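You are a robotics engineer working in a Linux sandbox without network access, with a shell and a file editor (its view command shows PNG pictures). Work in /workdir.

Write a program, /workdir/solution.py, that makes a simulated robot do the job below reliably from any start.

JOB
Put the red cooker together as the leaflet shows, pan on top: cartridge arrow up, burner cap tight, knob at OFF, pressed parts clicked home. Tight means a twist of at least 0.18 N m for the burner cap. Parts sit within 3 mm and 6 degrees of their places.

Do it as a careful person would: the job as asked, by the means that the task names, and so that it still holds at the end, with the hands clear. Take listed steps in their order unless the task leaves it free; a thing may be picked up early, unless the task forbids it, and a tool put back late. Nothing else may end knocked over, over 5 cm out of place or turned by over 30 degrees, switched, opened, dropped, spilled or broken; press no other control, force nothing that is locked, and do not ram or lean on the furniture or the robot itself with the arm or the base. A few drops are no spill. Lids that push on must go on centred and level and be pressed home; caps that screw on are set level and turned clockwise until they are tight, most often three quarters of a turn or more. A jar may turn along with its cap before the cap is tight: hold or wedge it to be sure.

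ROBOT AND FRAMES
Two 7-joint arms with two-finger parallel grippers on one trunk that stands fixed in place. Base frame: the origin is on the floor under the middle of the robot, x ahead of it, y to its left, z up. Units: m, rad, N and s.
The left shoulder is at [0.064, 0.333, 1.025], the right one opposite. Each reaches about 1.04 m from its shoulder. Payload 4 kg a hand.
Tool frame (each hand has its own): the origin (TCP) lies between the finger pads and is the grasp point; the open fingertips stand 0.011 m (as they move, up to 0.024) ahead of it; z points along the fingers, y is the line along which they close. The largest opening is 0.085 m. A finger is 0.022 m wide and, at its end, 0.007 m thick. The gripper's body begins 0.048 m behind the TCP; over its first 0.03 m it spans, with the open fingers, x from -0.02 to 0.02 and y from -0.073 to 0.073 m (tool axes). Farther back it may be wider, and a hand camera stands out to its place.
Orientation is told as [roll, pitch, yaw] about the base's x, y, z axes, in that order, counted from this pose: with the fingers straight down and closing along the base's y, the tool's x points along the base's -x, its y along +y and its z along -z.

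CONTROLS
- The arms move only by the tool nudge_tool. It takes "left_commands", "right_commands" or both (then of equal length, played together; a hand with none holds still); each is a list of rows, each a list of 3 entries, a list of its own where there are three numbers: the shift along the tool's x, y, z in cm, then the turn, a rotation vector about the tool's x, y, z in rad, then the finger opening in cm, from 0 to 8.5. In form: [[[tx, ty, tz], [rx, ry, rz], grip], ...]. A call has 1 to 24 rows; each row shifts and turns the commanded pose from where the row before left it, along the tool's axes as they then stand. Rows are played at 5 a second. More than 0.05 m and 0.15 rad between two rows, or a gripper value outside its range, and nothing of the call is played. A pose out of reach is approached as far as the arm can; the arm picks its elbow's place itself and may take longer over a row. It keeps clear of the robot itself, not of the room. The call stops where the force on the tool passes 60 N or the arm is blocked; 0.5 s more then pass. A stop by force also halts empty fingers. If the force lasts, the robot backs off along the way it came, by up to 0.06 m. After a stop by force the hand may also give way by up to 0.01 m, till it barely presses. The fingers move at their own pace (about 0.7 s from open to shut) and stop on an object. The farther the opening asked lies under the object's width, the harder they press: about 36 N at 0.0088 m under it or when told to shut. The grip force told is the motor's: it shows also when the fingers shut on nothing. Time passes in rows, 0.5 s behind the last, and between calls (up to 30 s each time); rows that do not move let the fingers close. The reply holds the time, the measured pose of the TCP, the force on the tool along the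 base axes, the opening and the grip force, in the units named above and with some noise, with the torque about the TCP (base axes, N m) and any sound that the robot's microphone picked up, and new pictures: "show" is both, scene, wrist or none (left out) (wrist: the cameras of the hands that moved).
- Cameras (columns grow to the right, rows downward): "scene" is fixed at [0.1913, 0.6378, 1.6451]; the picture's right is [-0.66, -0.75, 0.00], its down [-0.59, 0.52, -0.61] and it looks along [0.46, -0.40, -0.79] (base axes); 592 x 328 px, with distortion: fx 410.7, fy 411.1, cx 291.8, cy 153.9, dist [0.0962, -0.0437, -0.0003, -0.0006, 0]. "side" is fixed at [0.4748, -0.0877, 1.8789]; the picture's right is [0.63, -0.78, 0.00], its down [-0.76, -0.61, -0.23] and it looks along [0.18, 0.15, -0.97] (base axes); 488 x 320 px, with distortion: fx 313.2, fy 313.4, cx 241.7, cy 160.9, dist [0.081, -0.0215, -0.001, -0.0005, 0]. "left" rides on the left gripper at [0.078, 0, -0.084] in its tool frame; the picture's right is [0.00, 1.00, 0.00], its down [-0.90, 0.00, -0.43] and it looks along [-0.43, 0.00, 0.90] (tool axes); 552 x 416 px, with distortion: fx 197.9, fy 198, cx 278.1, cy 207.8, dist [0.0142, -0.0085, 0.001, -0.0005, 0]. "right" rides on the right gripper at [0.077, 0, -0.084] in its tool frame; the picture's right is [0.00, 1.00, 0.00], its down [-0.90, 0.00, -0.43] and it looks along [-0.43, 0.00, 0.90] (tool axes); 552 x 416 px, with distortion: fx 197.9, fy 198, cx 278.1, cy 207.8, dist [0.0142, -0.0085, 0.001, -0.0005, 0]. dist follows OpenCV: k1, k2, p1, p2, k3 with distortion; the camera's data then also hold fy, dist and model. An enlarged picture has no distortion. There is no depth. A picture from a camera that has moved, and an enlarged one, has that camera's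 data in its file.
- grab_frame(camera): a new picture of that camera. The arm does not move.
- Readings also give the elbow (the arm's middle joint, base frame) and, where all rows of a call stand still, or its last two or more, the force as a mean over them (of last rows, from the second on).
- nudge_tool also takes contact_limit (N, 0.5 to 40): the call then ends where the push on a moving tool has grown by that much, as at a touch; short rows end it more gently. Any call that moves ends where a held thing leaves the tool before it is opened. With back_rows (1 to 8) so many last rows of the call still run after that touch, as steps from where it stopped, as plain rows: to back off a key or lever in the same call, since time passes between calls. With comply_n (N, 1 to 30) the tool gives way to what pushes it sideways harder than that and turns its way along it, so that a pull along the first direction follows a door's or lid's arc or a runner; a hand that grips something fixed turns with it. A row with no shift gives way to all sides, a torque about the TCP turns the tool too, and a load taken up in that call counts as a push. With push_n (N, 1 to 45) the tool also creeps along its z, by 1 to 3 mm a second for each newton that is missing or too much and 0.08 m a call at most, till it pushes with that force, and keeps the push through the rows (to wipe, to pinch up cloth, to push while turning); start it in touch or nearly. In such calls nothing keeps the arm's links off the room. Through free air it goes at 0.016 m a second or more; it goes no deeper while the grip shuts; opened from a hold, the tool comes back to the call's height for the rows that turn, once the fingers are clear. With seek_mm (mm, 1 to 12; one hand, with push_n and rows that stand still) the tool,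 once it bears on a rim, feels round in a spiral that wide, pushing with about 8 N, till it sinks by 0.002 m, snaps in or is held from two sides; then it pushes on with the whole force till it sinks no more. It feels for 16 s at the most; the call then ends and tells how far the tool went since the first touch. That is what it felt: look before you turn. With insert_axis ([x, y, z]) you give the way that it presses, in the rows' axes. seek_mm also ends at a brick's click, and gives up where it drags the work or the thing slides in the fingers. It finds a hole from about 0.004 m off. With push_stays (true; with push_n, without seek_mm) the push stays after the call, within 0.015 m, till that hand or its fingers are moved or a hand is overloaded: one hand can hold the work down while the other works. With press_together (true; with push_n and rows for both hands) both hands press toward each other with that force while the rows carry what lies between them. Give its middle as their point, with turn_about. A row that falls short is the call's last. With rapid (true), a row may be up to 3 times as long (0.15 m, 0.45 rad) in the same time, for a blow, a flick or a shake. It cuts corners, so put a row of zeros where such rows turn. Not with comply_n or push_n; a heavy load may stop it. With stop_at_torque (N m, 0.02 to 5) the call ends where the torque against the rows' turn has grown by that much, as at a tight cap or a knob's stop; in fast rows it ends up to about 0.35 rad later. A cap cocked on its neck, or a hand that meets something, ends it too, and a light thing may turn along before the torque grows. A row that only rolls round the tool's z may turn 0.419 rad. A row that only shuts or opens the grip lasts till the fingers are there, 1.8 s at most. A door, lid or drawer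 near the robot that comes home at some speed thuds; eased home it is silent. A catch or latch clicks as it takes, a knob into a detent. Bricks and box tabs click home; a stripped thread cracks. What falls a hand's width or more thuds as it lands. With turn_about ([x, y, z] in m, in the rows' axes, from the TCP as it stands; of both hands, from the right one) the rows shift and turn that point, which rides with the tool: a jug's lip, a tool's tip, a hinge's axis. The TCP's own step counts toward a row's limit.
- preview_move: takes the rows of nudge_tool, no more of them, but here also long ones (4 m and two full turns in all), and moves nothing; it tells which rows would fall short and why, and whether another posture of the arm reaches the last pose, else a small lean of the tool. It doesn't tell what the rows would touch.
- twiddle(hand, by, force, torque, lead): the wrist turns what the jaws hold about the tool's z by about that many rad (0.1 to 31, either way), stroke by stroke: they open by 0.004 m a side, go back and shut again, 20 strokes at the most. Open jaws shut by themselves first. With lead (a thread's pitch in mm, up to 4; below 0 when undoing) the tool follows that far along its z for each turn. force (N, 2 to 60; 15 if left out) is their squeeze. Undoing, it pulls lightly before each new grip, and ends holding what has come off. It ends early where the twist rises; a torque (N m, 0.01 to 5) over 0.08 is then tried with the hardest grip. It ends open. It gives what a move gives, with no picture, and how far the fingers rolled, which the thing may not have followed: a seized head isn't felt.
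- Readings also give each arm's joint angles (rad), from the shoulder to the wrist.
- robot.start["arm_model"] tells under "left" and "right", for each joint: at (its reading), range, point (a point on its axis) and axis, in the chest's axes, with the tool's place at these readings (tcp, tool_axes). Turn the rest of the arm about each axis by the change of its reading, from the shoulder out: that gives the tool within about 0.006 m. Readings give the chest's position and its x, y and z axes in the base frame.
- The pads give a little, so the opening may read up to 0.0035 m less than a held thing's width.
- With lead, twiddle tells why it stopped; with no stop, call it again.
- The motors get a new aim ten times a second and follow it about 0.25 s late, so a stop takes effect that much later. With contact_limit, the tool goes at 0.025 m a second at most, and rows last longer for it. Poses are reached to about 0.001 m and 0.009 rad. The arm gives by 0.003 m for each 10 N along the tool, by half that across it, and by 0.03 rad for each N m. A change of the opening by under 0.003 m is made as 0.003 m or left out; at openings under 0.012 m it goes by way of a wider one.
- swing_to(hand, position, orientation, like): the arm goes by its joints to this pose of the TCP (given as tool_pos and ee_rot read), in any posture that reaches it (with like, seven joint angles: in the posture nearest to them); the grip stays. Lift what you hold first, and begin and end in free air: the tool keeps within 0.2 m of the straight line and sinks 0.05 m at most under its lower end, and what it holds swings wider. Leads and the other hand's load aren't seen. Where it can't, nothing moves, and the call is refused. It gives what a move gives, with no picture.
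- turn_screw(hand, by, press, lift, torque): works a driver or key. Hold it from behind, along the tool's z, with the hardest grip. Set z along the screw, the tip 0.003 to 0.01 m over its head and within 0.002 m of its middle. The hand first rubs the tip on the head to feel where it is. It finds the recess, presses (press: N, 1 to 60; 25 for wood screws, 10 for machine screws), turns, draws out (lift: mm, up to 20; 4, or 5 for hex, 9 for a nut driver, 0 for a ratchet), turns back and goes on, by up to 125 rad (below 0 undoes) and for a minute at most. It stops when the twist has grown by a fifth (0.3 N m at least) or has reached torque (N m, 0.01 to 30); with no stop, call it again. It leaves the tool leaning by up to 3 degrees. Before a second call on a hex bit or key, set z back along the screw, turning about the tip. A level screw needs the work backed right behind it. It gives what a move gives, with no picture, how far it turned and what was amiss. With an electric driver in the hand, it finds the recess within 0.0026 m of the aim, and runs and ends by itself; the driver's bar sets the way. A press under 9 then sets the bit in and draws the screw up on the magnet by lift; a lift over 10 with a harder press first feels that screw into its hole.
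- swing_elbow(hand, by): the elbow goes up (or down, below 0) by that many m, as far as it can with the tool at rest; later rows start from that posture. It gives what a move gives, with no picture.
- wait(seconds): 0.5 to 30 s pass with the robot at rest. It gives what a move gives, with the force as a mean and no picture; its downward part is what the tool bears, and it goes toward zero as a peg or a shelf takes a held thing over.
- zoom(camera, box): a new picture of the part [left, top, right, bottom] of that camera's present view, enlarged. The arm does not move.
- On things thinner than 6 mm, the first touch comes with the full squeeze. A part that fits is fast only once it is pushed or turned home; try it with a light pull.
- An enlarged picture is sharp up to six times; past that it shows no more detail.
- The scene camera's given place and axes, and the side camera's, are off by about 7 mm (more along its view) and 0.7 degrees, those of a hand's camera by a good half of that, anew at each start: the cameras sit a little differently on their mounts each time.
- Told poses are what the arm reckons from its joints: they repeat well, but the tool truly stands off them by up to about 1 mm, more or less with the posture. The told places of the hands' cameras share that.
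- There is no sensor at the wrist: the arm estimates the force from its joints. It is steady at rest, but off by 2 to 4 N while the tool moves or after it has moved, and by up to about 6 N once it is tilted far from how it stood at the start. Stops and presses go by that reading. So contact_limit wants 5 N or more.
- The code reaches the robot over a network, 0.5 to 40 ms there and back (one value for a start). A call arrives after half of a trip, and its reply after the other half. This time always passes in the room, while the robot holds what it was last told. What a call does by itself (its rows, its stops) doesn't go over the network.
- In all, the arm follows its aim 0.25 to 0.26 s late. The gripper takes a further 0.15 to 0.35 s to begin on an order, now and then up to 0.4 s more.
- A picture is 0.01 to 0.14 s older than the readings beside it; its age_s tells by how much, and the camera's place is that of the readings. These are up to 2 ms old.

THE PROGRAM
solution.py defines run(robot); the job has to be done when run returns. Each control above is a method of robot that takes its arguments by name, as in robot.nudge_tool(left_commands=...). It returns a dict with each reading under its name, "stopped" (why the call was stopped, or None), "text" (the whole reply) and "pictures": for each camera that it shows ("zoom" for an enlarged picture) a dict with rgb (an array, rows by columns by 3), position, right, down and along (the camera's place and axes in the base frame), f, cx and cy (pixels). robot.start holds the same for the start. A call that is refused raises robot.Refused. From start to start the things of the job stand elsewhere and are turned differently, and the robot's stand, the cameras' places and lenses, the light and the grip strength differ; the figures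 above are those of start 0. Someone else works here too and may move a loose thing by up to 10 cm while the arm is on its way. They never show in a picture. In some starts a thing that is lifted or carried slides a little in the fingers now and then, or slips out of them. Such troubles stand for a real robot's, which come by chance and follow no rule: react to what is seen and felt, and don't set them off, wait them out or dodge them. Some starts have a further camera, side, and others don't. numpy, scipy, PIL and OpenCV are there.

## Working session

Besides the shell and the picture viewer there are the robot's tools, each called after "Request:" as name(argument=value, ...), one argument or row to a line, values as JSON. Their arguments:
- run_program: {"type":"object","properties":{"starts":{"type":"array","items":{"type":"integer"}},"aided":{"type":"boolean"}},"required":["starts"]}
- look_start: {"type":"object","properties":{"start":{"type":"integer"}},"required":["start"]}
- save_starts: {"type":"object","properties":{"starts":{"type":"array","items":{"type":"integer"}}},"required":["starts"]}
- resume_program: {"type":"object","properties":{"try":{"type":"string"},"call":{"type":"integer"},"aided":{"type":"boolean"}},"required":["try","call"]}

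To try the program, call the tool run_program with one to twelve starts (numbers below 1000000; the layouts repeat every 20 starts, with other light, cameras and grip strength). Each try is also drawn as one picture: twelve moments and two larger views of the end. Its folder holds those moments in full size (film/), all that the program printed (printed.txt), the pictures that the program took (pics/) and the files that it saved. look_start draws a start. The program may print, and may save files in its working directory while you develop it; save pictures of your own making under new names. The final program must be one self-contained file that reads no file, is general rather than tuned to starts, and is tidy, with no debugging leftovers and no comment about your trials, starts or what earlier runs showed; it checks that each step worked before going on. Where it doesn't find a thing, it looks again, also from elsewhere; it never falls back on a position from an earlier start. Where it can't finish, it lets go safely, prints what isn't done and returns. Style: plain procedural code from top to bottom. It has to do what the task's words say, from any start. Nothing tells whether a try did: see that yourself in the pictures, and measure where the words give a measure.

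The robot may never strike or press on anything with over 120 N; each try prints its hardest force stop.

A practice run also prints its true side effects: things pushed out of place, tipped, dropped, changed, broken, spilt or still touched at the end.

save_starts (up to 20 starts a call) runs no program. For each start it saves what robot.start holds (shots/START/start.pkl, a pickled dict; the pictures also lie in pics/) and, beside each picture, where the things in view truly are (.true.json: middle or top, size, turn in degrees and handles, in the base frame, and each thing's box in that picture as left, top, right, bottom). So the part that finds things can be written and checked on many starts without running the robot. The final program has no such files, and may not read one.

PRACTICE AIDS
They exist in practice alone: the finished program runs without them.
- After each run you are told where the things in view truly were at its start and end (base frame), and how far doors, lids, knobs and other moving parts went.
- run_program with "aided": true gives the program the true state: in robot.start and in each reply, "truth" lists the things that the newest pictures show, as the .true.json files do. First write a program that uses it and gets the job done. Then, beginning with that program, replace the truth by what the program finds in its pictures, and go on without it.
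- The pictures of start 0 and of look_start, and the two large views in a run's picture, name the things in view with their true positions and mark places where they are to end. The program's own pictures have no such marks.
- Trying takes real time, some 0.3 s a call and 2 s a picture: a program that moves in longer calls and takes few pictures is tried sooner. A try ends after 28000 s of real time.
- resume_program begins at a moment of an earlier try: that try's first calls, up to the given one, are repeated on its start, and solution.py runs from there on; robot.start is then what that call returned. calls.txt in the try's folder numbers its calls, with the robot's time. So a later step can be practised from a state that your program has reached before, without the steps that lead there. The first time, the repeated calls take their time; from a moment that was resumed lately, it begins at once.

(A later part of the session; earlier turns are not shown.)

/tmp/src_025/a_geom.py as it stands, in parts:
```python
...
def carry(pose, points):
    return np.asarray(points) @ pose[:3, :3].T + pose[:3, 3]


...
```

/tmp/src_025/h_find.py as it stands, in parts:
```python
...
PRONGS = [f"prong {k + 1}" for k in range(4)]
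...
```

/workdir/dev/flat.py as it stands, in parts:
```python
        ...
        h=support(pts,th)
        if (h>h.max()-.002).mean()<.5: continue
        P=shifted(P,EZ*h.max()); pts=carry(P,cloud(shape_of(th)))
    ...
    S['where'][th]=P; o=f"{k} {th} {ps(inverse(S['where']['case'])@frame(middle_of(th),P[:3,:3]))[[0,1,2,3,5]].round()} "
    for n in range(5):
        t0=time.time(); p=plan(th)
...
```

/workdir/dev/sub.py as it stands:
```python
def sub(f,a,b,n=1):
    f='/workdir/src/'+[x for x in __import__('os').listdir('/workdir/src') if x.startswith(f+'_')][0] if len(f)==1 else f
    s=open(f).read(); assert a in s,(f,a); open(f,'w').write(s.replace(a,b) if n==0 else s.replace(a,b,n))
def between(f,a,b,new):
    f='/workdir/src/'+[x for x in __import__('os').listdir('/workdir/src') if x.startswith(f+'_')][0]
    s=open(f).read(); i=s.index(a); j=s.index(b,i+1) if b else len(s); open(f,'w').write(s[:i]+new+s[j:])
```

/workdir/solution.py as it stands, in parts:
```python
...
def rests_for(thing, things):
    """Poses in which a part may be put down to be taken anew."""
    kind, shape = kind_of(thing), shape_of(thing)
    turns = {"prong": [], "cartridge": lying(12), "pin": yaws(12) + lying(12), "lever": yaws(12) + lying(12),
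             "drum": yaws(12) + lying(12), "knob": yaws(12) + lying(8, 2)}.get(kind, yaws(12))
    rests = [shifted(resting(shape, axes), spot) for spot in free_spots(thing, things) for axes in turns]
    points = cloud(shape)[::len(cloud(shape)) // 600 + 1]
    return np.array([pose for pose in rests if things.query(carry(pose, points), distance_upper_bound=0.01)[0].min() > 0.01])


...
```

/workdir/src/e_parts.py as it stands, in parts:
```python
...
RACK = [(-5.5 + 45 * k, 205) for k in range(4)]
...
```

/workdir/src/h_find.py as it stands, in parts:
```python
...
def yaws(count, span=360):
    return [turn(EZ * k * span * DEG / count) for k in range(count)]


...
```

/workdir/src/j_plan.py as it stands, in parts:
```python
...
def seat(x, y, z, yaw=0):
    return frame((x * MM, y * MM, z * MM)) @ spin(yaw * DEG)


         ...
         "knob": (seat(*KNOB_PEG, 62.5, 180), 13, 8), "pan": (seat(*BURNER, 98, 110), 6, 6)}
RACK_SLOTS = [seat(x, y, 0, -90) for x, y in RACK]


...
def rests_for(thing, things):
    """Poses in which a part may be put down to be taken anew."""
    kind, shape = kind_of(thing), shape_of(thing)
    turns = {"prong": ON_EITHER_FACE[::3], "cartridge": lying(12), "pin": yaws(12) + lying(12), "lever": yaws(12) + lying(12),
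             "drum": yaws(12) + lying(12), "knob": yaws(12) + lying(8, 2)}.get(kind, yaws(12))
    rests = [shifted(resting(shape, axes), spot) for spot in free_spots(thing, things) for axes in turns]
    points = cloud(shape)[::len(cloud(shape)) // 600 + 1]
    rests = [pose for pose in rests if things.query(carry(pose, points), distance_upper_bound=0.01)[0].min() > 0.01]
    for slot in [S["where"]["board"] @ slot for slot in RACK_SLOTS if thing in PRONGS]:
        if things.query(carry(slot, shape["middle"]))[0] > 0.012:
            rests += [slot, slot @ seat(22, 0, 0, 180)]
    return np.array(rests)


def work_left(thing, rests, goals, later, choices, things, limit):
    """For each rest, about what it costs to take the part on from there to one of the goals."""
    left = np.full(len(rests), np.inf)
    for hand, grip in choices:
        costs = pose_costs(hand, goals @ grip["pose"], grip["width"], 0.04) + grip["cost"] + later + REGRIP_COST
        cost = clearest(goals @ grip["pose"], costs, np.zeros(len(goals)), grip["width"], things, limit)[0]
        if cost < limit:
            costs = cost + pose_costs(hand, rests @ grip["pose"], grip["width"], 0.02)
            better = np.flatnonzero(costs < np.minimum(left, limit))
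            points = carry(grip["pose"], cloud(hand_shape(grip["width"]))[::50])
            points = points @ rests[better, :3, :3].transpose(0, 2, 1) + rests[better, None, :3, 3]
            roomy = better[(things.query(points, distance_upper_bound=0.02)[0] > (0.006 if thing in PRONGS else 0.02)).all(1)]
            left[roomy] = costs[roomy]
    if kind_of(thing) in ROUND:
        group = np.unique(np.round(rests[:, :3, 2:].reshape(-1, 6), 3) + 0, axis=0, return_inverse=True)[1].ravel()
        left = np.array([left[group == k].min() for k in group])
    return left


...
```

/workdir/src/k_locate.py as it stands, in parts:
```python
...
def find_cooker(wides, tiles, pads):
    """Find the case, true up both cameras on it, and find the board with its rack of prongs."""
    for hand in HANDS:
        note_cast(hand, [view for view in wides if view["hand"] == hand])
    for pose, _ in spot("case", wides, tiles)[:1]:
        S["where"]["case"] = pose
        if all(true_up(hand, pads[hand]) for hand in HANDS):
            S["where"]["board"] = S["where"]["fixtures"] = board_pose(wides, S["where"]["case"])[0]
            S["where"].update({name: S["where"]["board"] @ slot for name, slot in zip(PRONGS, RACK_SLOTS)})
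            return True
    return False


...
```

```bash
cd /workdir; cat > /tmp/e7.py <<'E'
exec(open('/workdir/dev/sub.py').read())
between('j','    rests = [pose for pose in rests if things','\n\ndef work_left','''    return np.array([pose for pose in rests if things.query(carry(pose, points), distance_upper_bound=0.01)[0].min() > 0.01])
''')
sub('j','(0.006 if thing in PRONGS else 0.02)','0.02')
sub('j','"prong": ON_EITHER_FACE[::3],','"prong": yaws(12) + ON_EITHER_FACE[::3],')
sub('j','RACK_SLOTS = [seat(x, y, 0, -90) for x, y in RACK]\n','')
sub('k','''S["where"]["board"] @ slot for name, slot in zip(PRONGS, RACK_SLOTS)''','''S["where"]["board"] @ seat(x, y, 0, -90) for name, (x, y) in zip(PRONGS, RACK)''')
E
python3 /tmp/e7.py; sed -i "s/if (h>h.max()-.002).mean()<.5: continue/if (h>h.max()-.002).mean()<.5 or h.max()>.83: continue/; s/>rack>/>up>/; s/range(5):/range(4):/" dev/flat.py; (timeout 550 python3 dev/flat.py 1 16 > /tmp/f1.txt 2>&1 &) ; timeout 550 python3 dev/flat.py 2 16; sleep 20; cat /tmp/f1.txt
```

```text
16 prong 2 [132. 278. 2. -90. 102.] rake4(6s)>rake4(5s)>rake3(5s)>rake3(5s)>
17 prong 3 [ 85. 274. 2. -90. -10.] l65/90c18(2s)>l47/45c9>up>l4/10c0
13 prong 1 [ -18. 267. 2. 90. -110.] l47/45c12>up>l4/10c0
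19 prong 2 [ 24. 256. 2. 90. -100.] rake3(13s)>l65/45c10>up>l4/0c0
2 prong 2 [-85. -11. 66. -90. -70.] l47/90c22(5s)>l47/45c9>up>l4/0c0
3 prong 3 [160. 166. 2. 90. -90.] rake4(4s)>rake5(4s)>rake4(4s)>rake5(3s)>
17 prong 2 [-136. 7. 2. -90. 110.] r47/35c9>up>l4/0c0
12 prong 3 [134. 109. 2. 90. 100.] NONE(4s)
12 prong 4 [ 157. 137. 2. -90. -140.] NONE(4s)
5 prong 4 [146. 151. 2. 90. -40.] NONE(4s)
11 prong 1 [ 71. -20. 66. -90. 39.] l47/55c14(2s)>up>l4/10c0
8 prong 3 [ 24. 243. 2. 90. 140.] l65/90c19(4s)>l47/45c9>up>l4/10c0
0 prong 2 [ 41. 256. 2. -90. 71.] l47/45c12>up>l4/0c0
8 prong 3 [ 105. 280. 2. -90. -120.] l47/90c19(4s)>l47/45c9>up>l4/10c0
8 prong 2 [-23. 260. 2. 90. 30.] l47/55c10>up>l4/0c0
16 prong 2 [-20. -84. 13. 90. 82.] NONE(6s)
9 prong 3 [ 87. 265. 2. -90. -41.] rake3(9s)>l65/90c18(4s)>l47/45c9>up>l4/0c0
15 prong 2 [-19. 257. 2. -90. 61.] l47/45c10>up>l4/0c0
0 prong 2 [ -8. 267. 2. -90. -29.] l65/90c18(4s)>l47/45c9>up>l4/0c0
13 prong 1 [ 25. 252. 2. -90. 110.] l65/45c13>up>l4/10c0
10 prong 3 [140. 156. 2. -90. 11.] NONE(4s)
1 prong 2 [-148. 0. 2. 90. -160.] l47/35c11>up>l4/0c0
11 prong 3 [ 40. 254. 2. 90. 109.] l47/90c26(4s)>l47/45c9>up>l4/10c0
11 prong 4 [163. 265. 2. -90. 159.] l47/45c10>up>l4/0c0
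18 prong 2 [ 64. 264. 2. 90. 1.] l47/90c18(4s)>l47/45c9>up>l4/0c0
3 prong 4 [ 200. 252. -10. 90. -100.] rake4(4s)>rake3(3s)>rake3(3s)>rake3(3s)>
3 prong 4 [ 110. 261. 2. 90. -130.] l65/45c10>up>l4/0c0
1 prong 2 [-23. -97. 13. -90. -50.] NONE(6s)
15 prong 2 [ 34. 265. 2. -90. -99.] l47/90c19(5s)>l47/45c9>up>l4/0c0
10 prong 2 [ 12. 257. 2. 90. -99.] l47/45c18(5s)>up>l4/0c0
15 prong 4 [ 52. 254. 2. -90. 151.] l47/55c10>up>l4/0c0
7 prong 1 [139. -19. 2. 90. 30.] NONE(3s)
```

```bash
cd /workdir; ls; ls src dev; wc -l src/*
```

```text
dev
pics
runs
shots
solution.py
src
st
start0
v
dev:
all.txt
ba.py
base.py
best.py
build.py
cal007.pkl
cal_1.pkl
cal_2.pkl
cal_6.pkl
cal_9.pkl
collect.py
debug.py
ds.py
ds2.py
flat.py
hold.py
holds.py
leaf.py
lg
lib.py
mm.py
mont.py
mount_left_read.pkl
mount_left_told.pkl
mount_right_read.pkl
mount_right_told.pkl
pics.py
refine.py
refit.py
rv.py
sm
stock.py
sub.py
t1.py
t2.py
t3.py
viz.py
world.py

src:
a_geom.py
b_arm.py
c_cam.py
d_shape.py
e_parts.py
f_fit.py
g_cal.py
h_find.py
i_travel.py
j_plan.py
k_locate.py
l_handle.py
y_run.py
   78 src/a_geom.py
  138 src/b_arm.py
   67 src/c_cam.py
  129 src/d_shape.py
  101 src/e_parts.py
  259 src/f_fit.py
   55 src/g_cal.py
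  176 src/h_find.py
   94 src/i_travel.py
  245 src/j_plan.py
  158 src/k_locate.py
  255 src/l_handle.py
   73 src/y_run.py
 1828 total
```

```bash
cd /workdir; cat dev/build.py; cat dev/debug.py; cat dev/sm; cat dev/lg
```

```text
import glob,sys
# build.py            -> final ; build.py "dict(stop='drum')" -> with harness
s=''.join(open(f).read() for f in sorted(glob.glob('/workdir/src/[a-y]_*.py')))
if len(sys.argv)>1: s+='\nCONF='+sys.argv[1]+'\n'+open('/workdir/dev/debug.py').read()
open('/workdir/solution.py','w').write(s); compile(s,'solution.py','exec'); print(len(s.split('\n')),'lines')

# ======== dev harness (not part of the final program)
import warnings; warnings.filterwarnings('ignore')
import pickle, time, os, glob as _g, traceback
exec(open('/workdir/dev/viz.py').read())
np.set_printoptions(precision=1,suppress=True,linewidth=200)
DBG={'n':0,'pic':0,'t0':time.time(),'depth':0}
def log(*a):
    with open('log.txt','a') as f: print(f"{DBG['n']:4d}",*a,file=f)
def note(*a): log('  NOTE',*[round(x*1e3,1) if isinstance(x,float) else x for x in a])
def pc(P): return ' '.join(f'{x:.1f}' for x in ps(P))
def rel(P): return pc(inverse(S['where']['case'])@P)
def pic(name,views,items,others=()):
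    DBG['pic']+=1; os.makedirs('dbg',exist_ok=True)
    ims=[over(v,items,f"{DBG['n']} {name}",others) for v in views]
    cv2.imwrite(f"dbg/{DBG['pic']:03d}_{name.split()[0]}.jpg",np.hstack(ims),[1,88]); return DBG['pic']
class Counted:
    def __init__(s,r): s.r=r; s.start=r.start; s.Refused=r.Refused
    def __getattr__(s,name):
        def f(**k):
            out=getattr(s.r,name)(**k); DBG['n']+=1
            with open('replies.txt','a') as g: print('#####',DBG['n'],name,{a:(b if 'commands' not in a else len(b)) for a,b in k.items()},'\n',out['text'],file=g)
            if name not in('zoom','grab_frame'):
                h=S['hand']; o={a:b for a,b in k.items() if 'commands' not in a and a!='insert_axis'}
                txt=[l for l in out['text'].split('\n') if not l.startswith(('t:','left','right','chest'))]
                if (o and name=='nudge_tool') or out['stopped'] or any(w in out['text'] for w in('sound','reach','click','heard')):
                    log('   ',name,o if name=='nudge_tool' else '','F',np.array(out[h+'_contact_force']),'w %.1f'%(out[h+'_width']*1e3),'|',' '.join(txt).replace('the force on the tool changed by as much as was asked; the commanded pose now lies on the row\'s line, as far along as the tool got','TOUCH').replace(f'({h} hand)','')[:300])
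            return out
        return f
def wrapped(name,after):
    f=globals()[name]
    def g(*a,**k):
        t=time.time(); r=f(*a,**k); after(r,time.time()-t,*a,**k); return r
    globals()[name]=g
_look=look
def look(h,p):
    v=_look(h,p); v['call']=DBG['n']; DBG['last']=(DBG.get('last',[])+[v])[-3:]
    os.makedirs('views',exist_ok=True)
    with open(f"views/{DBG['n']:04d}.pkl",'wb') as f: pickle.dump({**v,'loads':0,'rgb':cv2.imencode('.jpg',v['rgb'],[1,97])[1],'S':{k:S[k] for k in S if k not in('robot','read','cooker')}},f)
    return v
_fit=fit
def fit(*a,**k):
    r=_fit(*a,**k); DBG['fits']=(DBG.get('fits',[])+[r[1]])[-6:]; return r
def fits(n): return ' '.join(f'{x:.2f}' for x in DBG.get('fits',[])[-n:])
wrapped('spot_in',lambda r,dt,th,*a,**k: log('spot',th,bool(r) and pc(r[0][0]),[round(x[1],2) for x in r[1:]],round(r[0][1],2) if r else 0,f'{dt:.0f}s'))
wrapped('best_pose',lambda r,dt,th,views,*a,**k: log('best',th,r[0] is not None and pc(r[0])+' |case '+rel(r[0]),fits(5 if th=='pan' else 1+len(other_ways(th,STILL,()))),f'{dt:.0f}s','pic',r[0] is not None and pic(th,views,[(shape_of(th),r[0])],others_than(th))))
wrapped('tune_mount',lambda r,dt,h,*a: log('mount',h,pc(S['mount'][h]@inverse(S['told_mount'][h])),'case',pc(r)))
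wrapped('plan',lambda r,dt,th: log('PLAN',th,r and (r['hand'],'seat' if r['seats'] else 'rest '+pc(r['goal']),'cost %.1f'%r['cost'],'tilt %.0f'%(angle_between(r['grip']['pose'][:3,2],-EZ)/DEG),'w %.0f/%.0f/%.0f'%(r['grip']['width']*1e3,r['wide']*1e3,r['release']*1e3),'lean %.0f'%(angle_between(r['pick'][:3,2],-EZ)/DEG)),f'{dt:.0f}s'))
_check=check_hold
def check_hold(th):
    b=S['held'][th].copy(); n=DBG['n']; r=_check(th); a=S['held'][th]; m=shape_of(th)['middle']
    log('  hold',th,r,'w %.1f'%(opening(S['hand'])*1e3),'shift',(carry(a,m)-carry(b,m))*1e3,'turn',turn_vector(a@inverse(b))/DEG,fits(5),'pic',DBG['n']>n and pic('hold',DBG['last'][-1:],[(shape_of(th),pose_in_hand(th))])); return r
_recheck=refit_case
def refit_case(vs,near):
    b=S['where']['case'].copy(); r=_recheck(vs,near)
    log('  case',r,'moved',pc(inverse(b)@S['where']['case']),'to',(S['where']['case'][:3,3]*1e3),fits(1),'pic',pic('case',vs[-2:],[(shape_of('case'),S['where']['case'])],others_than('case'))); return r
wrapped('take_hold',lambda r,dt,th,*a: log('  took',th,r,'w %.1f'%(opening(S['hand'])*1e3),'t=%.0f'%S['read']['t']))
wrapped('plan_rake',lambda r,dt,th: log('RAKE',th,r and (r['hand'],'cost %.1f'%r['cost'],pc(r['first']),pc(r['last'])),f'{dt:.0f}s'))
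wrapped('true_up',lambda r,dt,h,*a: log('trueup',h,r,fits(3)))
wrapped('note_loss',lambda r,dt,th: log('  LOST',th))
wrapped('find_case',lambda r,dt: log('  FIND CASE',r,pc(S['where']['case'])))
wrapped('screw_on',lambda r,dt,*a: log('  screwed',r,rel(tool_pose(S['hand']))))
wrapped('travel',lambda r,dt,h,g: r or log('  TRAVEL FAILED',h,pc(g)))
wrapped('is_home',lambda r,dt,th: log('  home?',th,r,np.array(misfit(th))*[1e3,1e3,1/DEG]) if misfit(th)[0]<0.03 else None)
def checkpoint(name):
    pickle.dump({k:v for k,v in S.items() if k not in('robot','read','cooker')},open(f"state_{DBG['n']}.pkl",'wb'))
    log('=====',name,'call',DBG['n'],'t=%.0f real %.0f'%(S['read']['t'],time.time()-DBG['t0']))
_assemble=assemble
def assemble(th):
    if th in S['seated']: return True
    if th==CONF.get('stop'): raise SystemExit
    if th in CONF.get('skip',()): return True
    if th in CONF.get('once',()): CONF['left']=1
    r=_assemble(th); CONF.pop('left',0); checkpoint(f'{th} {r}'); DBG.setdefault('res',[]).append(th+('' if r else ' FAILED'))
    return r or CONF.get('go_on',False)
_plan=plan
def plan(th):
    if CONF.get('left')==0: return None
    return _plan(th)
def _tried(r,dt,*a):
    if 'left' in CONF: CONF['left']-=1
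wrapped('put_on_seat',_tried)
_stock=take_stock
def take_stock():
    if 'state' in CONF:
        st=pickle.load(open(CONF['state'],'rb')); S.update(st); [S['where'].pop(k,0) for k in S['seated']]; join_up(); DBG['n']=int(CONF['state'].split('_')[-1][:-4]); return True
    r=_stock(); checkpoint('stock'); return r
_run=run
def run(robot):
    try: _run(Counted(robot))
    except SystemExit: pass
    except Exception: log(traceback.format_exc()); print(traceback.format_exc()[-400:])
    log('END real %.0f cpu %.0f mem %.0f'%(time.time()-DBG['t0'],time.process_time(),__import__('resource').getrusage(0).ru_maxrss/1e3))
    if CONF: print([r for r in DBG.get('res',[]) if 'FAIL' in r])
_begin=begin
def begin(robot):
    if 'state' not in CONF: return _begin(robot)
    S.clear(); S.update(robot=robot,read=dict(robot.start),fast={})
#!/usr/bin/env python3
# sm run [starts]: only the unusual lines of the logs
import sys,glob,re
import numpy as np
for d in sorted(glob.glob(f'/workdir/runs/{sys.argv[1]}_start*'),key=lambda d:int(d.split('start')[-1])):
    if sys.argv[2:] and d.split('start')[-1] not in sys.argv[2:]: continue
    try: L=open(d+'/log.txt').read().split('\n')
    except FileNotFoundError: continue
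    print('##',d.split('/')[-1]); seq=''; stock=True
    for l in L:
        s=re.sub(r'\s+',' ',l.replace('nudge_tool ','').replace("'contact_limit': ",'cl').replace('stopped in row','row')).strip(); w=s.split(' ')
        if len(w)<2: continue
        show=False
        if w[1]=='=====':
            stock=False
            if 'False' in s: show=True
        elif w[1]=='PLAN':
            if 'None' in s: show=True
            else: seq+=' '+(w[2][:4] if w[2]!='prong' else 'p'+w[3])+':'+re.search(r"\('(.)",s)[1]+re.search(r'tilt (\d+)',s)[1]+('' if "'seat'" in s else '>')
        elif w[1]=='hold':
            m=re.search(r'shift \[(.*?)\] turn \[(.*?)\] (\S+)',s); a=np.abs(np.array(m[1].split(),float)).max(); b=np.abs(np.array(m[2].split(),float)).max()
            show='False' in s or a>2 or b>3 or float(m[3])<0.36
        elif w[1]=='case':
            v=np.array(w[4:10],float); show='False' in s or abs(v[:2]).max()>2 or float(w[-3])<0.36
        elif w[1]=='best':
            sc=[float(x) for x in re.findall(r' (0\.\d\d)(?= )',s)]; show='False' in s[:30] or max(sc or [0])<0.48 or (len(sc)>1 and abs(sc[0]-sc[1])<0.04)
        elif w[1]=='spot': show=not stock or float(w[-2])<0.45
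        elif w[1]=='took': show='False' in s
        elif w[1]=='home?':
            v=np.array(re.search(r'\[(.*?)\]',s)[1].split(),float); show='False' in s or v[0]>1.8 or abs(v[1])>2 or v[2]>3
        elif w[1]=='NOTE': show='sought' in s and 'pin' not in s or ('fastened' in s and w[3] in('pin','cap','lever','knob') and 'True' not in s)
        elif w[1] in('mount',): show=False
        elif w[1]=='trueup': show='False' in s or min(map(float,w[-3:]))<0.5
        elif w[1].startswith('{cl'): show=(w[1] in('{cl14}','{cl8}','{cl10}') and 'TOUCH' in s) or 'thud' in s or 'left the' in s or (w[1] in('{cl5}','{cl6}') and 'TOUCH' not in s) or 'reach' in s or 'blocked' in s or w[1]=='{cl40}'
        elif w[1]=='twiddle': show='torque asked' not in s
        elif w[1]=='screwed': show='False' in s
        elif w[1].startswith("{'push_n"): show='snap' not in s and 'went since' not in s
        else: show=True
        if show: print('  ',s[:170])
    print('  ',seq)
#!/bin/bash
# lg run_start [from] [to]
d=$(ls -d /workdir/runs/${1/_/_start}); awk -v a=${2:-0} -v b=${3:-99999} '$1+0>=a && $1+0<=b || $1+0==0' $d/log.txt | grep -v "contact_limit': 8} F.*| $" | sed "s/nudge_tool //; s/'contact_limit': /cl/; s/stopped in row/row/; s/  */ /g" | cut -c1-${W:-210}
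```

```bash
cd /workdir; cat src/a_geom.py src/b_arm.py src/c_cam.py src/d_shape.py
```

```text
"""Put the small gas cooker together as its leaflet shows."""
import functools
import itertools

import cv2
import numpy as np
from scipy.spatial import ConvexHull, cKDTree
from scipy.spatial.transform import Rotation

MM = 0.001
DEG = np.pi / 180
EX, EY, EZ = np.eye(3)
STILL = np.eye(4)
HANDS = ("left", "right")
FINGERS_DOWN = np.diag([-1.0, 1.0, -1.0])


# ---------------------------------------------------------------- poses

def unit(v):
    v = np.asarray(v, float)
    return v / (np.linalg.norm(v, axis=-1, keepdims=True) + 1e-12)


def wrap(angle):
    return (angle + np.pi) % (2 * np.pi) - np.pi


def turn(vector):
    return Rotation.from_rotvec(np.asarray(vector, float)).as_matrix()


def turn_vector(matrix):
    return Rotation.from_matrix(matrix[:3, :3]).as_rotvec()


def frame(position=(0, 0, 0), axes=None):
    pose = np.eye(4)
    pose[:3, 3] = position
    if axes is not None:
        pose[:3, :3] = axes
    return pose


def spin(angle):
    return frame(axes=turn(EZ * angle))


def inverse(pose):
    return frame(-pose[:3, :3].T @ pose[:3, 3], pose[:3, :3].T)


def carry(pose, points):
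    return np.asarray(points) @ pose[:3, :3].T + pose[:3, 3]


def shifted(pose, shift):
    return frame(pose[:3, 3] + shift, pose[:3, :3])


def swing(a, b):
    """The shortest rotation that takes direction a to direction b."""
    axis = np.cross(a, b)
    if np.linalg.norm(axis) < 1e-9:
        return np.eye(3) if np.dot(a, b) > 0 else turn(np.pi * unit(np.cross(a, [0.6, 0.8, 0.1])))
    return turn(unit(axis) * np.arctan2(np.linalg.norm(axis), np.dot(a, b)))


def angle_between(a, b):
    return np.arctan2(np.linalg.norm(np.cross(a, b)), np.dot(a, b))


def heading(angle):
    return np.array([np.cos(angle), np.sin(angle), 0.0])


def bearing(v):
    return np.arctan2(v[1], v[0])


# ---------------------------------------------------------------- arms

S = {}
UPPER_ARM, FOREARM, WRIST_TO_TCP = 0.4208, 0.3143, 0.3095


def call(name, **arguments):
    reply = getattr(S["robot"], name)(**arguments)
    S["read"].update({key: value for key, value in reply.items() if key != "pictures"})
    S["clicks"] += "click" in reply["text"] or "snap" in reply["text"]
    return reply


def tool_pose(hand):
    read = S["read"]
    axes = Rotation.from_euler("xyz", read[hand + "_ee_rot"]).as_matrix() @ FINGERS_DOWN
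    return frame(read[hand + "_tool_pos"], axes)


def opening(hand):
    return S["read"][hand + "_width"]


def force(hand):
    return np.array(S["read"][hand + "_contact_force"])


def shoulder(hand):
    return np.array(S["robot"].start["arm_model"][hand]["point"][1]) + S["read"]["chest position"]


def reach_margin(hand, poses):
    """Above zero where the arm, elbow up, can hold a tool pose; 1 is ample."""
    along = poses[..., :3, 2]
    line = poses[..., :3, 3] - WRIST_TO_TCP * along - shoulder(hand)
    stretch, way = np.linalg.norm(line, axis=-1), unit(line)
    cosine = (UPPER_ARM ** 2 + stretch ** 2 - FOREARM ** 2) / (2 * UPPER_ARM * stretch)
    lift = np.arccos(np.clip(cosine, -1, 1))[..., None]
    elbow = UPPER_ARM * (np.cos(lift) * way + np.sin(lift) * unit(EZ - way[..., 2:] * way))
    x, y, z = np.moveaxis(np.einsum("...i,...ij->...j", unit(line - elbow), poses[..., :3, :3]), -1, 0)
    bend, roll = np.arctan2(np.hypot(x, y), z), np.arctan2(y, x)
    return np.min([(0.734 - stretch) / 0.04, (stretch - 0.3) / 0.05, (1.98 - bend) / 0.25,
                   (bend - 0.4) / 0.3, (2.75 - abs(roll)) / 0.5], axis=0).clip(max=1)


def joints_for(hand, pose):
    """Joint angles for a tool pose, with the elbow up."""
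    model = S["robot"].start["arm_model"][hand]
    target = shifted(pose, -np.array(S["read"]["chest position"]))
    axes = np.array(model["axis"])
    angles = np.array([0, 0.5, 0, 1.3, 0, 1.3, 0.0])
    angles[0] = axes[0][2] * bearing(pose[:3, 3] - shoulder(hand))
    for _ in range(60):
        chain, lines = np.eye(4), []
        for point, axis, change in zip(model["point"], axes, angles - model["at"]):
            lines.append((carry(chain, point), chain[:3, :3] @ axis))
            chain = chain @ frame(point, turn(axis * change)) @ frame(-np.array(point))
        tool = chain @ frame(model["tcp"], np.array(model["tool_axes"]).T)
        error = np.r_[target[:3, 3] - tool[:3, 3], 0.3 * turn_vector(target @ inverse(tool))]
        slope = np.array([np.r_[np.cross(a, tool[:3, 3] - p), 0.3 * a] for p, a in lines]).T
        slope[:, 2] = 0
        step = slope.T @ np.linalg.solve(slope @ slope.T + 1e-3 * np.eye(6), error)
        angles += np.clip(step, -0.3, 0.3)
    return wrap(angles)


def swing_arm(hand, pose):
    orientation = Rotation.from_matrix(pose[:3, :3] @ FINGERS_DOWN).as_euler("xyz")
    call("swing_to", hand=hand, position=pose[:3, 3].tolist(), orientation=orientation.tolist(),
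         like=joints_for(hand, pose).tolist())


def lean_and_twist(hand, pose):
    """The tool's lean from straight down, and its twist counted round the wrist's free range."""
    lean = swing(-EZ, pose[:3, 2])
    middle = bearing(pose[:3, 3] - WRIST_TO_TCP * pose[:3, 2] - shoulder(hand))
    return turn_vector(lean), middle + wrap(bearing(lean.T @ pose[:3, 0]) - middle)


def tool_axes(lean, twist):
    """Axes of a tool whose camera side points to `twist` before it is leant."""
    return turn(lean) @ turn(EZ * (twist + np.pi)) @ FINGERS_DOWN


def path_between(hand, a, b, step=0.04, twist_step=0.13):
    (lean_a, twist_a), (lean_b, twist_b) = lean_and_twist(hand, a), lean_and_twist(hand, b)
    count = int(np.ceil(max(np.linalg.norm(b[:3, 3] - a[:3, 3]) / step, 1e-6,
                            (np.linalg.norm(lean_b - lean_a) + abs(twist_b - twist_a)) / twist_step)))
    return [frame(a[:3, 3] + t * (b[:3, 3] - a[:3, 3]),
                  tool_axes(lean_a + t * (lean_b - lean_a), twist_a + t * (twist_b - twist_a)))
            for t in np.arange(1, count + 1) / count]


def within_reach(hand, pose):
    """The pose, leant about the TCP as far as it takes for the arm to stretch to it."""
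    for _ in range(40):
        line = pose[:3, 3] - WRIST_TO_TCP * pose[:3, 2] - shoulder(hand)
        if np.linalg.norm(line) < 0.731:
            break
        pose = frame(pose[:3, 3], turn(unit(np.cross(pose[:3, 2], line)) * DEG) @ pose[:3, :3])
    return pose


def play(hand, steps, **options):
    """Play steps, each a pose in the axes of the one before. True if the arm went through all of them."""
    rows = [[(100 * step[:3, 3]).tolist(), turn_vector(step).tolist(), 100 * S["grip"][hand]] for step in steps]
    for first in range(0, len(rows), 24):
        reply = call("nudge_tool", **{hand + "_commands": rows[first:first + 24]}, **options)
        if reply["stopped"] or "out of reach" in reply["text"]:
            return False
    return True


def follow(hand, poses, rest=1, **options):
    poses = [tool_pose(hand), *poses]
    return play(hand, [inverse(a) @ b for a, b in zip(poses, poses[1:])] + [STILL] * rest, **options)


def move(hand, goal, step=0.04, **options):
    return follow(hand, path_between(hand, tool_pose(hand), goal, step), **options)


def settle(hand, goal, step=0.01):
    """Move to a pose close by, and take up what the arm falls short of it."""
    for _ in range(3):
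        if not move(hand, goal, step):
            return False
        miss = inverse(goal) @ tool_pose(hand)
        if np.linalg.norm(miss[:3, 3]) < 0.4 * MM and np.linalg.norm(turn_vector(miss)) < 0.5 * DEG:
            break
    return True


def set_grip(hand, width):
    S["grip"][hand] = float(np.clip(width, 0, 0.085))
    play(hand, [STILL])


# ---------------------------------------------------------------- hand cameras

def told_camera(picture):
    axes = np.array([picture["right"], picture["down"], picture["along"]]).T
    return frame(picture["position"], Rotation.from_matrix(axes).as_matrix())


def begin(robot):
    S.clear()
    S.update(robot=robot, read=dict(robot.start), grip={}, told_mount={}, mount={}, lens={}, cast={},
             where={}, seated={}, cooker=MODELS["case"], fast={}, held={}, hand="right", clicks=0)
    for hand in HANDS:
        picture = robot.start["pictures"][hand]
        S["grip"][hand], S["cast"][hand] = 0.085, (0, 0)
        S["told_mount"][hand] = inverse(tool_pose(hand)) @ told_camera(picture)
        S["mount"][hand] = S["told_mount"][hand].copy()
        S["lens"][hand] = {key: picture[key] for key in ("f", "cx", "cy")}
        S["lens"][hand]["size"] = np.array(picture["rgb"].shape[1::-1])


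def camera_pose(view):
    return view["tool"] @ S["mount"][view["hand"]]


def project(view, points):
    local = carry(inverse(camera_pose(view)), points)
    return view["f"] * local[..., :2] / np.maximum(local[..., 2:], 1e-3) + view["centre"]


def rays(view, pixels):
    flat = (np.asarray(pixels, float) - view["centre"]) / view["f"]
    return unit(np.concatenate([flat, np.ones_like(flat[..., :1])], -1)) @ camera_pose(view)[:3, :3].T


def on_level(view, pixels, height):
    eye, way = camera_pose(view)[:3, 3], rays(view, pixels)
    return eye + way * (height - eye[2]) / np.minimum(way[..., 2:], -1e-3)


def look(hand, points):
    """An enlarged picture that just holds the points."""
    lens = S["lens"][hand]
    local = carry(inverse(tool_pose(hand) @ S["mount"][hand]), np.reshape(points, (-1, 3)))
    pixels = lens["f"] * local[:, :2] / np.maximum(local[:, 2:], 0.01) + [lens["cx"], lens["cy"]]
    low, high = np.clip(pixels.min(0), 0, lens["size"]), np.clip(pixels.max(0), 0, lens["size"])
    half = lens["size"] / 2 * np.clip(((high - low) / lens["size"]).max(), 1 / 6, 0.9)
    middle = np.clip((low + high) / 2, half, lens["size"] - half)
    box = [int(round(value)) for value in (*(middle - half), *(middle + half))]
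    picture = S["robot"].zoom(camera=hand, box=box)["pictures"]["zoom"]
    return {"hand": hand, "rgb": picture["rgb"], "f": picture["f"], "centre": np.array([picture["cx"], picture["cy"]]),
            "opening": opening(hand), "tool": tool_pose(hand),
            "loads": [(shape_of(thing), tool_pose(hand) @ held) for thing, held in S["held"].items()]}


def ball(centre, radius):
    return np.asarray(centre) + radius * np.vstack([np.eye(3), -np.eye(3)])


def looking_pose(hand, target, distance, slant, azimuth, twist):
    """Tool pose whose camera sees the target from `azimuth`, `slant` off the vertical."""
    mount = S["mount"][hand]
    sight = -(np.cos(slant) * EZ + np.sin(slant) * heading(azimuth))
    axes = tool_axes(np.zeros(3), twist)
    axes = swing(axes @ mount[:3, 2], sight) @ axes
    return frame(np.asarray(target) - distance * sight - axes @ mount[:3, 3], axes)


# ---------------------------------------------------------------- shapes (mm)
# A shape is a list of pieces: convex solids, edge lines, cones whose outline shows, and spots of known colour.

def solid(corners):
    return [("solid", np.array(corners, float), None)]


def line(*points):
    return [("line", np.array(points, float), None)]


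def loop(*points):
    return line(*points, points[0])


def circle(radius, z, sides=48):
    angles = np.arange(sides) * 2 * np.pi / sides
    return np.c_[radius * np.cos(angles), radius * np.sin(angles), np.full(sides, z)]


def rings(*profile):
    return [piece for radius, z in profile for piece in loop(*circle(radius, z))]


def outline(*profile):
    return [("cone", np.array([[0, 0, z0], [0, 0, z1]], float), (r0, r1))
            for (r0, z0), (r1, z1) in zip(profile, profile[1:])]


def painted(colour, lines):
    return [("paint", points, colour) for _, points, _ in lines]


def turned(*profile):
    return solid(np.vstack([circle(radius, z, 16) for radius, z in profile]))


def block(xs, ys, zs):
    return solid(list(itertools.product(xs, ys, zs)))


def oblong(xs, ys, z):
    return loop((xs[0], ys[0], z), (xs[1], ys[0], z), (xs[1], ys[1], z), (xs[0], ys[1], z))


def sheet_metal(points, half):
    return solid([(x, y, z) for x, z in points for y in (-half, half)])


def placed(shape, pose):
    return [(kind, carry(pose, points * MM) / MM, extra) for kind, points, extra in shape]


def at(shape, position=(0, 0, 0), rotation=(0, 0, 0)):
    return placed(shape, frame(np.array(position) * MM, turn(np.array(rotation) * DEG)))


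def round_about(shape, count, first=0):
    return [piece for k in range(count) for piece in at(shape, rotation=(0, 0, first + 360 * k / count))]


def surface_points(corners, spacing):
    hull, found = ConvexHull(corners), [corners]
    for a, b, c in corners[hull.simplices]:
        steps = int(max(np.linalg.norm(b - a), np.linalg.norm(c - a), np.linalg.norm(c - b)) / spacing) + 1
        u, v = np.mgrid[0:steps + 1, 0:steps + 1].reshape(2, -1, 1) / steps
        found.append((a + u * (b - a) + v * (c - a))[(u + v <= 1 + 1e-9)[:, 0]])
    found = np.vstack(found)
    return found[np.unique(np.round(found / spacing * 1.5), axis=0, return_index=True)[1]]


def model(shape, spacing):
    """Turn a shape into what fitting and clearance checks need, in metres."""
    solids = [data * MM for kind, data, _ in shape if kind == "solid"]
    planes = [np.unique(np.round(ConvexHull(corners).equations, 6), axis=0) for corners in solids]
    corners = np.vstack(solids)
    middle = (corners.min(0) + corners.max(0)) / 2
    made = {"planes": np.vstack(planes), "first": np.cumsum([0] + [len(p) for p in planes[:-1]]), "solids": solids,
            "corners": corners, "middle": middle, "radius": np.linalg.norm(corners - middle, axis=1).max(), "cones": [],
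            "points": np.zeros((0, 3)), "tangents": np.zeros((0, 3)), "spots": np.zeros((0, 3)), "colours": np.zeros(0, int)}
    for kind, data, extra in shape:
        run = np.r_[0, np.cumsum(np.linalg.norm(np.diff(data, axis=0), axis=1))]
        count = max(int(run[-1] / spacing / (2 if kind == "paint" else 1)), 12 if len(data) > 12 else 2)
        shares = (np.arange(count) + 0.5) / count
        points = np.array([np.interp(shares * run[-1], run, column) for column in data.T]).T * MM
        if kind == "cone":
            made["cones"].append((data * MM, np.array(extra) * MM, shares[:, None]))
        elif kind == "line":
            tangents = unit(np.diff(data, axis=0))[np.searchsorted(run, shares * run[-1]) - 1]
            made.update(points=np.r_[made["points"], points], tangents=np.r_[made["tangents"], tangents])
        elif kind == "paint":
            made.update(spots=np.r_[made["spots"], points], colours=np.r_[made["colours"], [extra] * count])
    return made


def cloud(shape):
    if "cloud" not in shape:
        remote = [np.linalg.norm(corners, axis=1).min() > shape.get("fine within", 1) for corners in shape["solids"]]
        shape["cloud"] = np.vstack([surface_points(corners, (12 if coarse else 4) * MM) for corners, coarse in zip(shape["solids"], remote)])
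    return shape["cloud"]


def finger_tip(width):
    """How far the finger tips stand ahead of the TCP at an opening."""
    return np.sqrt(0.05715 ** 2 - (width / 2 - 0.0062) ** 2) - 0.0333


@functools.lru_cache(maxsize=None)
def hand_model(millimetres, whole):
    """The fingers and palm at an opening; the whole hand has its wrist and camera too."""
    half, tip = millimetres / 2 + 0.2, finger_tip(millimetres * MM) / MM
    knuckle = (63 + half * 0.25, -62 - half * 0.65)
    finger = (solid([(x * side, y, tip - back) for x, back in ((8.5, 0), (11, 2.5), (11, 37.5))
                     for side in (-1, 1) for y in (half, half + 6.5)])
              + block((-7.5, 7.5), (half + 6.5, half + 13.5), (tip - 43, tip - 6))
              + solid([(x, y, z) for x in (-14, 14) for y, z in
                       ((half + 2, tip - 43), (half + 14, tip - 38), (half + 31, tip - 43), (half + 33, tip - 52), knuckle, (50, -85), (30, -75))])
              + solid([(x, y, z) for x in (-19, 19) for y, z in
                       ((half + 1, tip - 56), (half + 8, tip - 60), (20, -72), (6, -60))]))
    palm = block((-20, 20), (-38, 38), (-100, -60)) + block((-15, 15), (-22, 22), (-60, -48))
    body = (turned((39, -98), (39, -240), (50, -360)) + block((-56, -30), (-19, 19), (-121, -79))
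            + block((35, 84), (-46, 46), (-163, -139))
            + solid([(x, y, z) for x, z in ((63, -93), (90, -80), (101, -103), (74, -116)) for y in (-22, 22)]))
    marks = [piece for y in (1, -1) for piece in
             line(*[(11, y * (half + out), tip - back) for out, back in ((1.5, 4), (1.5, 37.45), (6.5, 37.45), (6.5, 4))])
             + line((8, y * half, tip), (-8, y * half, tip)) + line((-11, y * half, tip - 4), (-11, y * half, tip - 35))]
    return {**model(round_about(finger, 2) + palm + (body if whole else marks), 1.5), "fine within": 0.06}
```

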